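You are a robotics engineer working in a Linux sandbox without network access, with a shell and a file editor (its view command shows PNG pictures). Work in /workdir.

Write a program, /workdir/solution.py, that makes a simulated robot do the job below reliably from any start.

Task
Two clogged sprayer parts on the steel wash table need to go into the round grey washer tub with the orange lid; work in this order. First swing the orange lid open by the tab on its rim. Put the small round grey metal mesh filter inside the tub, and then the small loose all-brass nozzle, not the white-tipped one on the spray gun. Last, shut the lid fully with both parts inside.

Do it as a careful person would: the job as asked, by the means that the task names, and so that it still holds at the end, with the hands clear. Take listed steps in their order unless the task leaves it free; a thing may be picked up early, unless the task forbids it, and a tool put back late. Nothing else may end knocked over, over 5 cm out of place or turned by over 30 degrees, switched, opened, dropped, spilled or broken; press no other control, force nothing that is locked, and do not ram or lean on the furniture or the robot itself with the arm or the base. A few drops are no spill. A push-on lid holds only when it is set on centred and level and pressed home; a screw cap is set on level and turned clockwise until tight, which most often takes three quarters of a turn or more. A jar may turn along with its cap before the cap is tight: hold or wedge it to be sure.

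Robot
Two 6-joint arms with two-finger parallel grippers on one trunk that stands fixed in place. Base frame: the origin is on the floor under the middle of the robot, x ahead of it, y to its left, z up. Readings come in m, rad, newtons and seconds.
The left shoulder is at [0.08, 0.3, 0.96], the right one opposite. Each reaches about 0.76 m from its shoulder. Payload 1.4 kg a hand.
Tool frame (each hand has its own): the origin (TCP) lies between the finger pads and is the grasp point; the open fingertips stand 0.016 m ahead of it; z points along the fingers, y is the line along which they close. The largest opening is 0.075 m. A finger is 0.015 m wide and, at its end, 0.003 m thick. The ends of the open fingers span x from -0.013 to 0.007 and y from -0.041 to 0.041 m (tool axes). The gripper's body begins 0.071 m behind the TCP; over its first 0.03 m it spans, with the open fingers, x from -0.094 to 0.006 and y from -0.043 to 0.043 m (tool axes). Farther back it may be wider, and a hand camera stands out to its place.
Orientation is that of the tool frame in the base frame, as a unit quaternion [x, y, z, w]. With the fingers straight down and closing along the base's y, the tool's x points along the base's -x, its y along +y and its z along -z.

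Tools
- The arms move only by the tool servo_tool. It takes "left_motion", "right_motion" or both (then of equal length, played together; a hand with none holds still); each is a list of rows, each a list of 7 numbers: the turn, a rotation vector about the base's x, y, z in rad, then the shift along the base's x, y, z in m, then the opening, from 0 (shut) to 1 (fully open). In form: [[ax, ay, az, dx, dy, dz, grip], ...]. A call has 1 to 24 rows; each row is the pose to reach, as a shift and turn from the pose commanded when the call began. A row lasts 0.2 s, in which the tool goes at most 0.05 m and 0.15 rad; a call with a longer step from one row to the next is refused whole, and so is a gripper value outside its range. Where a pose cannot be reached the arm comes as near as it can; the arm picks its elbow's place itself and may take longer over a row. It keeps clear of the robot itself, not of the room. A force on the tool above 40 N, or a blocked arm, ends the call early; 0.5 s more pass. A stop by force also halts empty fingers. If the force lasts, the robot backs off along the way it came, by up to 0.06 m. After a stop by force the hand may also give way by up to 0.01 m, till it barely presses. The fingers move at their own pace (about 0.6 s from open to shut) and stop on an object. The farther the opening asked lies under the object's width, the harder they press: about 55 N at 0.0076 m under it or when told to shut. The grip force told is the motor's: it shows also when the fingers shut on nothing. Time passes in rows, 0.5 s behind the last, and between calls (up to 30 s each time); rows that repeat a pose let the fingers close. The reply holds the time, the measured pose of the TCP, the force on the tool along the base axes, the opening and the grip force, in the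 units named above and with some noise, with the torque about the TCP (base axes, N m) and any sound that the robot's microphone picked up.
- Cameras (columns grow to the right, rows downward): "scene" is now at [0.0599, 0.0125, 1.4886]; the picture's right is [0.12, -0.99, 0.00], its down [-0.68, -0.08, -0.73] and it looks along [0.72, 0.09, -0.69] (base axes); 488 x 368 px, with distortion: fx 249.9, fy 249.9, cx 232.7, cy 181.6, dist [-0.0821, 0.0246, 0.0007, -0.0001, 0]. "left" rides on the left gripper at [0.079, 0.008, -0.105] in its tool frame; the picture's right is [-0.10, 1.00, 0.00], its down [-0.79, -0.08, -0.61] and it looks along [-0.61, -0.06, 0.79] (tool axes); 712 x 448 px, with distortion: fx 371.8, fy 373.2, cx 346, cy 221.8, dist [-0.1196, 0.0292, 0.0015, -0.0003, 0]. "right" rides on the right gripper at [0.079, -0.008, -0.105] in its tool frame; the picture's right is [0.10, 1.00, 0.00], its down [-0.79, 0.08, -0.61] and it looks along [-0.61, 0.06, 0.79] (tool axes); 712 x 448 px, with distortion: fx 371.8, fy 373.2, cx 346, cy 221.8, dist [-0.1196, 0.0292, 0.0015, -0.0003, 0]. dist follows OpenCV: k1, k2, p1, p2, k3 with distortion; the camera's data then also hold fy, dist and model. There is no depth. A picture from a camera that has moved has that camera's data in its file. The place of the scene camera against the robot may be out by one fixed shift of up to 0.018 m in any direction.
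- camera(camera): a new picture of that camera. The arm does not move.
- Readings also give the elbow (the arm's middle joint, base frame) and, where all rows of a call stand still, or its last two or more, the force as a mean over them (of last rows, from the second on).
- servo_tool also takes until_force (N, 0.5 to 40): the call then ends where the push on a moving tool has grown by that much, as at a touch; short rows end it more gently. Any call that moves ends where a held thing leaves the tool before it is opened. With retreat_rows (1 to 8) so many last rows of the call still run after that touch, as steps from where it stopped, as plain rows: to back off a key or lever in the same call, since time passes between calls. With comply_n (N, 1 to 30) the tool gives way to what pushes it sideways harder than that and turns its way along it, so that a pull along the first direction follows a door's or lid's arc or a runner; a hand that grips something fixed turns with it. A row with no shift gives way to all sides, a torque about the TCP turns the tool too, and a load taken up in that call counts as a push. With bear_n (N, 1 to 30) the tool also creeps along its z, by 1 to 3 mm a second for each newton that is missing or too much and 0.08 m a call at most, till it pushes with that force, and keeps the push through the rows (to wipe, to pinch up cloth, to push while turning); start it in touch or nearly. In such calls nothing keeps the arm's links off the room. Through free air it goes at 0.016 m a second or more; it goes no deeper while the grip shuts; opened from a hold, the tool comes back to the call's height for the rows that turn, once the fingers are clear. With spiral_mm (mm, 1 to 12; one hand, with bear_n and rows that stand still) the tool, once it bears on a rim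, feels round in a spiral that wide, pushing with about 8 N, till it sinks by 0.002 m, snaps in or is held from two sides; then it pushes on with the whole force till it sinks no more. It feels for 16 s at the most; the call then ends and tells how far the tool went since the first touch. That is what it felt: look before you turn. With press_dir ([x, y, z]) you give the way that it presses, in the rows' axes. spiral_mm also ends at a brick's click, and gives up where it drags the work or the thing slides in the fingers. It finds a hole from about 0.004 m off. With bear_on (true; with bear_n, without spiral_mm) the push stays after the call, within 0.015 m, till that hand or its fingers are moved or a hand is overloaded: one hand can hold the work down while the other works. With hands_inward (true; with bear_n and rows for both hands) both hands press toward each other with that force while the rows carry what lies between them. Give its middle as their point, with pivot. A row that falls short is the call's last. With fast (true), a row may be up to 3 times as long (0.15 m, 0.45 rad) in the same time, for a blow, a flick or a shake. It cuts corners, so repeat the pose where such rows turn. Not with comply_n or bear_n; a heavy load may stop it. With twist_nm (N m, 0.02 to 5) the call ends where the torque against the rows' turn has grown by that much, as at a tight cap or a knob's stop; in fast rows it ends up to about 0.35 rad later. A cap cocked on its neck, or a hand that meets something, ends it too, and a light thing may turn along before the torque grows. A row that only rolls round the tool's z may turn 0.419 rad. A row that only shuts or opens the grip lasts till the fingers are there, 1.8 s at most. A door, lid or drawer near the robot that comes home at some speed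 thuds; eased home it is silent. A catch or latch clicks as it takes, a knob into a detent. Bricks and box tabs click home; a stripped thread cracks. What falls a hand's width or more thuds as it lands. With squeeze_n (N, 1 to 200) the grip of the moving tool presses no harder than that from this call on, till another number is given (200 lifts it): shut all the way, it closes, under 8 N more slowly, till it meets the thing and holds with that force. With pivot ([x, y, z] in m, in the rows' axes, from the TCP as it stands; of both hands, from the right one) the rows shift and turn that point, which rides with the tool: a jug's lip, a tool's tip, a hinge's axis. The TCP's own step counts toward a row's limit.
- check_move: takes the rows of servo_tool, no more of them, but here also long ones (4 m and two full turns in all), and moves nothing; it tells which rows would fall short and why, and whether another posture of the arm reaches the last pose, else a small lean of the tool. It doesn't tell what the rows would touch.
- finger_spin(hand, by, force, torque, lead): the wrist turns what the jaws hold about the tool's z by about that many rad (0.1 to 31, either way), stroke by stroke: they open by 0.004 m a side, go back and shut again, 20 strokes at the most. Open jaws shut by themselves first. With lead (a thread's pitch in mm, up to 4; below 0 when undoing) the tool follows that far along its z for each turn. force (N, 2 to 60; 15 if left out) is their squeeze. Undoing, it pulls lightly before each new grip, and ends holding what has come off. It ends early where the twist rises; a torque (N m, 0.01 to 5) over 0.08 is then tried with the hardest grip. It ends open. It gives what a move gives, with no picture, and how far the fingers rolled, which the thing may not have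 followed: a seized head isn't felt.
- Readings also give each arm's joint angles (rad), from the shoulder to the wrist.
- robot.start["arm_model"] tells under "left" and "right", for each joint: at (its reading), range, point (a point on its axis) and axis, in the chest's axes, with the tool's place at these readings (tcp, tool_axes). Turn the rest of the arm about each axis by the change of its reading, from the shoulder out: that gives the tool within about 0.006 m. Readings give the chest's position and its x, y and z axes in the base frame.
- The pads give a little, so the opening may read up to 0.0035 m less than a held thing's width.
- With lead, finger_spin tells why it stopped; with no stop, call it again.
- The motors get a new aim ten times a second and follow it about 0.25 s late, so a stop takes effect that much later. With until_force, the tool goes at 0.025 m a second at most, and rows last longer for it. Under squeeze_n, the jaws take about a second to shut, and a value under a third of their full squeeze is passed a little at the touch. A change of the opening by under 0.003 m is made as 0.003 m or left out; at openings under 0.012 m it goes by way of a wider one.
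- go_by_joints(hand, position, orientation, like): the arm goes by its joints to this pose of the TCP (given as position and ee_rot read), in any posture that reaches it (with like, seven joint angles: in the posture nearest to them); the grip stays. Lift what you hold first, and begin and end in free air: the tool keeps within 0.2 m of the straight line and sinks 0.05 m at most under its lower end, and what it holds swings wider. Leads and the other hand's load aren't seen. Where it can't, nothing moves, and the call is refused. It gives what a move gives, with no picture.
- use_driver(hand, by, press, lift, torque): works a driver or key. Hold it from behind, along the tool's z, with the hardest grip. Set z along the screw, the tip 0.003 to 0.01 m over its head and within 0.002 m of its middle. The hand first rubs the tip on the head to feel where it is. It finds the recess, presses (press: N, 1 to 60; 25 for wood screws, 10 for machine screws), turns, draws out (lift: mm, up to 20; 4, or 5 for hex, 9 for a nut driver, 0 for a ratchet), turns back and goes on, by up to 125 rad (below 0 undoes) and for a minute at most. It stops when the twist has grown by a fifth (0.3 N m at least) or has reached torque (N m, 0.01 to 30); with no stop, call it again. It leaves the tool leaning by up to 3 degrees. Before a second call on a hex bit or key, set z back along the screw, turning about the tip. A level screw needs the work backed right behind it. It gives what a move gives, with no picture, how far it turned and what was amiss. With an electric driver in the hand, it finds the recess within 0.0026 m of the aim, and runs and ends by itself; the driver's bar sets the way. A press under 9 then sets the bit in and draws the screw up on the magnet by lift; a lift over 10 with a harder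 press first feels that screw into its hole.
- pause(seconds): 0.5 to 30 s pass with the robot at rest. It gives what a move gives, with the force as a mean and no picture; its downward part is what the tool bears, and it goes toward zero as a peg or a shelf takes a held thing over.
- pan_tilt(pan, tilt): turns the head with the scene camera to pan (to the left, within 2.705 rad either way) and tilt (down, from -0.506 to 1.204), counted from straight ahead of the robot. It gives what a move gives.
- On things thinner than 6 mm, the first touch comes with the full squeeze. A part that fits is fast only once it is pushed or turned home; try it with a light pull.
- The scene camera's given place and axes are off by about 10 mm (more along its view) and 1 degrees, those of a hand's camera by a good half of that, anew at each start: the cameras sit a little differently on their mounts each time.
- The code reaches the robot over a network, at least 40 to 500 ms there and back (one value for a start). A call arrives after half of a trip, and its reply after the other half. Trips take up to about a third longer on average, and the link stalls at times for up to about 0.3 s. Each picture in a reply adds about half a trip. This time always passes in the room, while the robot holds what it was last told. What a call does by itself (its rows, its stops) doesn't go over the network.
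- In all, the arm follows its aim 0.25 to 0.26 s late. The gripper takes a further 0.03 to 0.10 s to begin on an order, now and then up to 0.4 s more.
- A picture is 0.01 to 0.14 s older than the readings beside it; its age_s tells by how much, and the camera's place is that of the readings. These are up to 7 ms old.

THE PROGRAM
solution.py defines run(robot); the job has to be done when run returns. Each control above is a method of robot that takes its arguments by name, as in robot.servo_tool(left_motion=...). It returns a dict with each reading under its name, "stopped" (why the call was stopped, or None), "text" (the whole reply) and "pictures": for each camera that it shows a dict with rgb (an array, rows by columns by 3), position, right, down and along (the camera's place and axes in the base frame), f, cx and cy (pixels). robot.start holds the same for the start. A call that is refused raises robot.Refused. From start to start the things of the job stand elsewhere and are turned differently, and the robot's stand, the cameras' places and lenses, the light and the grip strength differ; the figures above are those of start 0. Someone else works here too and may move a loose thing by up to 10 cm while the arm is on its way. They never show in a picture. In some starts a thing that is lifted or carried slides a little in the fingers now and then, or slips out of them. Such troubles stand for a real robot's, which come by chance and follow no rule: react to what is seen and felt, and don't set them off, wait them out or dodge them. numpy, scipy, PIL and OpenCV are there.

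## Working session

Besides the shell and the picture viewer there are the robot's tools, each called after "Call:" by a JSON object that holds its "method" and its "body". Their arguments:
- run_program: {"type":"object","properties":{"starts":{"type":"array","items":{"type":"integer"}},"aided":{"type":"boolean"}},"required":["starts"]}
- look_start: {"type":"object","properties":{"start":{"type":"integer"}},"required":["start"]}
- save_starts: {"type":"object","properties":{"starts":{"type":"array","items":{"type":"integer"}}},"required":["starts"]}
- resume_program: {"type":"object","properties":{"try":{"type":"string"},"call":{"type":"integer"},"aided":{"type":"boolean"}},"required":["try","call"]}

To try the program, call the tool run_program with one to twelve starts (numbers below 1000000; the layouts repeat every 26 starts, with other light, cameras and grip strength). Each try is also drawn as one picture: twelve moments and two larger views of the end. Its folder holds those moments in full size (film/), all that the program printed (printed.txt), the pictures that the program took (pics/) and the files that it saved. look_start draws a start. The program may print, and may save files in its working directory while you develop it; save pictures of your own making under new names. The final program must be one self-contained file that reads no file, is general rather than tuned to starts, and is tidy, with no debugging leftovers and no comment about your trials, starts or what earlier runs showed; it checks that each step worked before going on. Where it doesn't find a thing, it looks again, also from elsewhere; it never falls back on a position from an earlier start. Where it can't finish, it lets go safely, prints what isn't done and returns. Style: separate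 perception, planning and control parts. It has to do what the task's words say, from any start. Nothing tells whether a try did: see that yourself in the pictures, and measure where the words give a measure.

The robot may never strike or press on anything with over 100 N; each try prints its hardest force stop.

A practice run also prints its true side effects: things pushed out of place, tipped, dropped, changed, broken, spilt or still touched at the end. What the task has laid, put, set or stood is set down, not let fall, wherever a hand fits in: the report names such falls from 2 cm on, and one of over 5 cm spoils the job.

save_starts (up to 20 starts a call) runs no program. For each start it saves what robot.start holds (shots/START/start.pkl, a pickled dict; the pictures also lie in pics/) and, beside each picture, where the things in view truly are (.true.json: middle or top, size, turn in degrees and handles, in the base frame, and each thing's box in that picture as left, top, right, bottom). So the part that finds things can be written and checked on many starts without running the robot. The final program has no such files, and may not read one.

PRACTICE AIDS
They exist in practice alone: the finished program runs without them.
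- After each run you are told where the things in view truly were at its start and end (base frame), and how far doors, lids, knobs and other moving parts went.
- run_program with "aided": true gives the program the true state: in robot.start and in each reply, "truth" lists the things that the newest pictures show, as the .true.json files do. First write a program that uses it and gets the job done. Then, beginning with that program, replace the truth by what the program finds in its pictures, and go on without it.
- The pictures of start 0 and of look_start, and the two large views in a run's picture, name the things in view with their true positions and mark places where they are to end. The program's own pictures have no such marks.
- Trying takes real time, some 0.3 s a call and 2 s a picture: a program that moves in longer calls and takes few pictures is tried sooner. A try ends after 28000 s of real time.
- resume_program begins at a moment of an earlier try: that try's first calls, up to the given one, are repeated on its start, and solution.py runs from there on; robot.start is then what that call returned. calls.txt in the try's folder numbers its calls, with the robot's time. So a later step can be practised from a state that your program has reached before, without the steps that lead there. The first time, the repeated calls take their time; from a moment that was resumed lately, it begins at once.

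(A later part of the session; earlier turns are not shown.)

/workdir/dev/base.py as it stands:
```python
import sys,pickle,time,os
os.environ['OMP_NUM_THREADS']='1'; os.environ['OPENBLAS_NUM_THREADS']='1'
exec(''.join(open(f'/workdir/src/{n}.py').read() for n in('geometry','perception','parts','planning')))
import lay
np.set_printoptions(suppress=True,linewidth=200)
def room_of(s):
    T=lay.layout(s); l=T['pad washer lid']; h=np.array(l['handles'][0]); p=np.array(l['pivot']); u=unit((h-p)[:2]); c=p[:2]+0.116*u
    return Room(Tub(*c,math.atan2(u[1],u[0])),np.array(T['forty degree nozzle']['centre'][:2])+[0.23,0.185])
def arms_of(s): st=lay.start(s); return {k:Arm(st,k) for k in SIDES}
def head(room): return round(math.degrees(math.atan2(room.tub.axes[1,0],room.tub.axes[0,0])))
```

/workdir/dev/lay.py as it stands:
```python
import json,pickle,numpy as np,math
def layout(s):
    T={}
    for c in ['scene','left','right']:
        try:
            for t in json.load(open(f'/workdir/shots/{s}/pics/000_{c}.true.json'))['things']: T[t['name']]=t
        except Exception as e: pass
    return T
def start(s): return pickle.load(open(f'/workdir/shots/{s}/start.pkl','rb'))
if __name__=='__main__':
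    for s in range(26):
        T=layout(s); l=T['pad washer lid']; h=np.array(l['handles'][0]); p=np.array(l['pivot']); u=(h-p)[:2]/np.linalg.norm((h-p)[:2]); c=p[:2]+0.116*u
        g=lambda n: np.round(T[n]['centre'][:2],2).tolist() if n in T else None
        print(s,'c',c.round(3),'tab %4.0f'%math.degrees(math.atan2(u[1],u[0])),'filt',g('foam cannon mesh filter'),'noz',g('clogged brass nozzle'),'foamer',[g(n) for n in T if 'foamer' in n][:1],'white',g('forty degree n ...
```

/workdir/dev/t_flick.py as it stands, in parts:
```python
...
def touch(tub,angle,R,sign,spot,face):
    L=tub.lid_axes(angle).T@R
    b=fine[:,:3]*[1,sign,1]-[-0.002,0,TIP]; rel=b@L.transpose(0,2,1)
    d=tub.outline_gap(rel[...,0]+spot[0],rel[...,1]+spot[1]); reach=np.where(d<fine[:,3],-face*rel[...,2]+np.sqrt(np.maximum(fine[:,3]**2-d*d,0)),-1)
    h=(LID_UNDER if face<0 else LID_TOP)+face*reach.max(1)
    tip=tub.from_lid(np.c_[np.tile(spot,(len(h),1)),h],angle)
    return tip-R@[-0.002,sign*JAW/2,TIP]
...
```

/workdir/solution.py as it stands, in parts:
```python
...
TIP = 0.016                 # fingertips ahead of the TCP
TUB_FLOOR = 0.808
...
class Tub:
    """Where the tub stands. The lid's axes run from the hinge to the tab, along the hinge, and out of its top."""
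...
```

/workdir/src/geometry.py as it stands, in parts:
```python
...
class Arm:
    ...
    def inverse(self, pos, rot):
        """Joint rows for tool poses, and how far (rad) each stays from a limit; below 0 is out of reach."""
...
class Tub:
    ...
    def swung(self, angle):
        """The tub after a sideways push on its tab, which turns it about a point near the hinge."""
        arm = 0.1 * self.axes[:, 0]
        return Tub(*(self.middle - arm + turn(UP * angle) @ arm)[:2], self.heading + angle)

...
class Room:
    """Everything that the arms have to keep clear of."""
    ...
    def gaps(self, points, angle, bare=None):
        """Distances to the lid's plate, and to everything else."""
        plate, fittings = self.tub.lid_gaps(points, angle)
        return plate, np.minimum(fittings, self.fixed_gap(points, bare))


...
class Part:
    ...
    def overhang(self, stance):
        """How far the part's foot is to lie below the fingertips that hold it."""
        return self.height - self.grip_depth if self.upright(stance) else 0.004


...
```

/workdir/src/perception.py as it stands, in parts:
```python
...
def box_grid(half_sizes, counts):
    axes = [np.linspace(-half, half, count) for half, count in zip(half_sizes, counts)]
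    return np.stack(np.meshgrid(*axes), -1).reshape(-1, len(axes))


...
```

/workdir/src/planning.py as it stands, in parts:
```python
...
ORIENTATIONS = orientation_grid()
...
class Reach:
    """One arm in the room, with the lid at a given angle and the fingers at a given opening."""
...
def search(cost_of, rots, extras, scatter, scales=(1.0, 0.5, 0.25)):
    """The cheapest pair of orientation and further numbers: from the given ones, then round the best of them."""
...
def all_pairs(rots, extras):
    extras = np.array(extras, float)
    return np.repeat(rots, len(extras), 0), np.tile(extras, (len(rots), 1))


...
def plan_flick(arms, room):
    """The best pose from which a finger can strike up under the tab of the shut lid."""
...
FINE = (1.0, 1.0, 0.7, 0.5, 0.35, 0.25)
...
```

```bash
cd /workdir/dev && cat > t_trade.py <<'EOF'
from base import *
def best(arm,room,ang,part,fall,slackmin=0.05):
    tub=room.tub; load=np.array([-0.003,0,TIP+part.overhang(np.eye(3))-part.height/2])
    reach=Reach(arm,room,ang,2*part.grip_radius+0.01,load=np.r_[load,part.radius]); nf=np.r_[reach.ends[0],len(reach.hand)-1]
    def cost(rots,ex):
        q,sl=arm.inverse(tub.middle+np.c_[ex,np.full(len(ex),TUB_FLOOR+part.height/2+fall)]-rots@load,rots); ok=(sl>slackmin)&(np.hypot(*ex.T)<0.075); c=np.full(len(q),np.inf)
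        if ok.any(): g=np.minimum(*reach.gaps(q[ok])); g[:,nf]+=0.006; c[ok]=-g.min(1)
        return c
    g=box_grid([0.06,0.06],[7,7]); g=g[np.hypot(*g.T)<0.07]
    c,r,e=search(cost,*all_pairs(ORIENTATIONS[ORIENTATIONS[:,2,2]<-0.4],g),0.008,FINE)
    return -c*1000,r,e
if __name__=='__main__':
  for s in map(int,sys.argv[1:]):
    room=room_of(s); arms=arms_of(s); c=room.tub.middle
    for name,tub in (('asis',room.tub),('pull4',Tub(c[0]-0.04,c[1],room.tub.heading)),('+10',room.tub.swung(0.175)),('-10',room.tub.swung(-0.175)),('-17',room.tub.swung(-0.3))):
        r2=Room(tub,room.foamer); f=plan_flick(arms,r2)
        print(s,'%5s'%name,'flick %s %4.1f'%(f.touch.arm.side[0],f.cost),'| R',*['%3.0f'%best(arms['right'],r2,1.64,FILTER,h)[0] for h in(.018,.03,.04)],'| L',*['%3.0f'%best(arms['left'],r2,1.64,NOZZLE,h)[0] for h in(.018,.03,.04)],flush=True)
EOF
python3 t_trade.py 2 4 8 > /tmp/a & python3 t_trade.py 12 19 > /tmp/b; wait; cat /tmp/a /tmp/b
```

```text
2  asis flick r  1.8 | R  16  20  22 | L  14  17  20
2 pull4 flick r  0.9 | R  16  23  24 | L  21  21  24
2   +10 flick l  1.3 | R  10  13  16 | L  21  22  25
2   -10 flick r  0.8 | R  16  23  23 | L   7  10  11
2   -17 flick r  0.7 | R  16  25  24 | L   0   3   5
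4  asis flick r  7.0 | R   9  12  15 | L  17  19  18
4 pull4 flick l  1.4 | R  15  18  20 | L  21  22  22
4   +10 flick l  1.1 | R   1   4   7 | L  20  22  21
4   -10 flick r  3.8 | R  16  20  22 | L  10  13  15
4   -17 flick r  3.3 | R  16  23  24 | L   5   8  10
8  asis flick l  3.3 | R  11  17  20 | L  14  17  20
8 pull4 flick r  1.1 | R  15  20  21 | L  21  23  26
8   +10 flick l  1.9 | R   7  12  14 | L  21  23  26
8   -10 flick r  1.0 | R  16  21  22 | L   6  10  13
8   -17 flick r  0.8 | R  16  24  23 | L   0   4   8
12  asis flick r  5.0 | R  11  13  17 | L  16  18  18
12 pull4 flick r  1.3 | R  15  18  21 | L  20  22  23
12   +10 flick l  1.1 | R   2   6   9 | L  22  22  23
12   -10 flick r  1.1 | R  16  21  23 | L   7  11  12
12   -17 flick r  0.9 | R  16  22  24 | L   1   5   8
19  asis flick r 11.7 | R   8  12  14 | L   8  11  12
19 pull4 flick l  5.9 | R  12  16  19 | L  13  17  18
19   +10 flick l  6.1 | R   1   4   7 | L  17  20  19
19   -10 flick r  4.8 | R  13  17  19 | L   1   3   6
19   -17 flick r  1.2 | R  15  20  21 | L   0   2   2
```

```bash
cd /workdir/dev && cat > t_trade2.py <<'EOF'
from t_trade import *
if sys.argv[1]=='a':
  for s in (9,10,11,14,23,1,24):
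    room=room_of(s); arms=arms_of(s)
    print(s,head(room),'| R',*['%3.0f'%best(arms['right'],room,1.62,FILTER,h)[0] for h in(.018,.03,.04)],'| L',*['%3.0f'%best(arms['left'],room,1.62,NOZZLE,h)[0] for h in(.018,.03,.04)],flush=True)
else:
  for s in map(int,sys.argv[1:]):
    room=room_of(s); arms=arms_of(s); c=room.tub.middle
    for d in ((-.035,0),(-.028,.022),(-.028,-.022)):
      for h in (-12,-6,0,6,12):
        r2=Room(Tub(c[0]+d[0],c[1]+d[1],math.radians(h)),room.foamer); f=plan_flick(arms,r2)
        print(s,d,'%3d'%h,'flick %s %4.1f'%(f.touch.arm.side[0],f.cost),'| R %3.0f'%best(arms['right'],r2,1.62,FILTER,.025)[0],'| L %3.0f'%best(arms['left'],r2,1.62,NOZZLE,.025)[0],flush=True)
EOF
(python3 t_trade2.py a; python3 t_trade2.py 4) > /tmp/a & python3 t_trade2.py 19 > /tmp/b; wait; cat /tmp/a /tmp/b
```

```text
9 -78 | R  16  27  29 | L  16  20  16
10 80 | R  12  16  19 | L  29  29  26
11 80 | R  16  22  22 | L  29  29  27
14 94 | R  16  23  22 | L  29  29  28
23 -97 | R  16  28  29 | L  22  22  20
1 15 | R   2   5   8 | L  23  24  27
24 79 | R  10  14  17 | L  29  29  28
4 (-0.035, 0) -12 flick r  1.1 | R  22 | L  11
4 (-0.035, 0)  -6 flick r  1.3 | R  20 | L  19
4 (-0.035, 0)   0 flick l  2.3 | R  15 | L  20
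4 (-0.035, 0)   6 flick l  1.0 | R  11 | L  22
4 (-0.035, 0)  12 flick l  0.9 | R   6 | L  23
4 (-0.028, 0.022) -12 flick r  1.1 | R  22 | L  11
4 (-0.028, 0.022)  -6 flick r  1.4 | R  19 | L  17
4 (-0.028, 0.022)   0 flick l  1.6 | R  15 | L  20
4 (-0.028, 0.022)   6 flick l  1.0 | R  11 | L  22
4 (-0.028, 0.022)  12 flick l  0.9 | R   6 | L  23
4 (-0.028, -0.022) -12 flick r  1.4 | R  21 | L  11
4 (-0.028, -0.022)  -6 flick r  1.8 | R  18 | L  16
4 (-0.028, -0.022)   0 flick r  3.5 | R  14 | L  19
4 (-0.028, -0.022)   6 flick l  1.3 | R   9 | L  21
4 (-0.028, -0.022)  12 flick l  0.9 | R   3 | L  22
19 (-0.035, 0) -12 flick r  1.2 | R  19 | L   3
19 (-0.035, 0)  -6 flick r  4.9 | R  16 | L  10
19 (-0.035, 0)   0 flick l  6.0 | R  12 | L  14
19 (-0.035, 0)   6 flick l  2.1 | R   8 | L  20
19 (-0.035, 0)  12 flick l  1.0 | R   4 | L  23
19 (-0.028, 0.022) -12 flick r  1.8 | R  17 | L   3
19 (-0.028, 0.022)  -6 flick r  5.1 | R  14 | L   8
19 (-0.028, 0.022)   0 flick l  6.2 | R  12 | L  13
19 (-0.028, 0.022)   6 flick l  2.5 | R   8 | L  19
19 (-0.028, 0.022)  12 flick l  1.2 | R   4 | L  22
19 (-0.028, -0.022) -12 flick r  1.4 | R  18 | L   3
19 (-0.028, -0.022)  -6 flick r  4.9 | R  16 | L   9
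19 (-0.028, -0.022)   0 flick r  8.3 | R  12 | L  14
19 (-0.028, -0.022)   6 flick l  2.7 | R   7 | L  20
19 (-0.028, -0.022)  12 flick l  1.3 | R   2 | L  22
```

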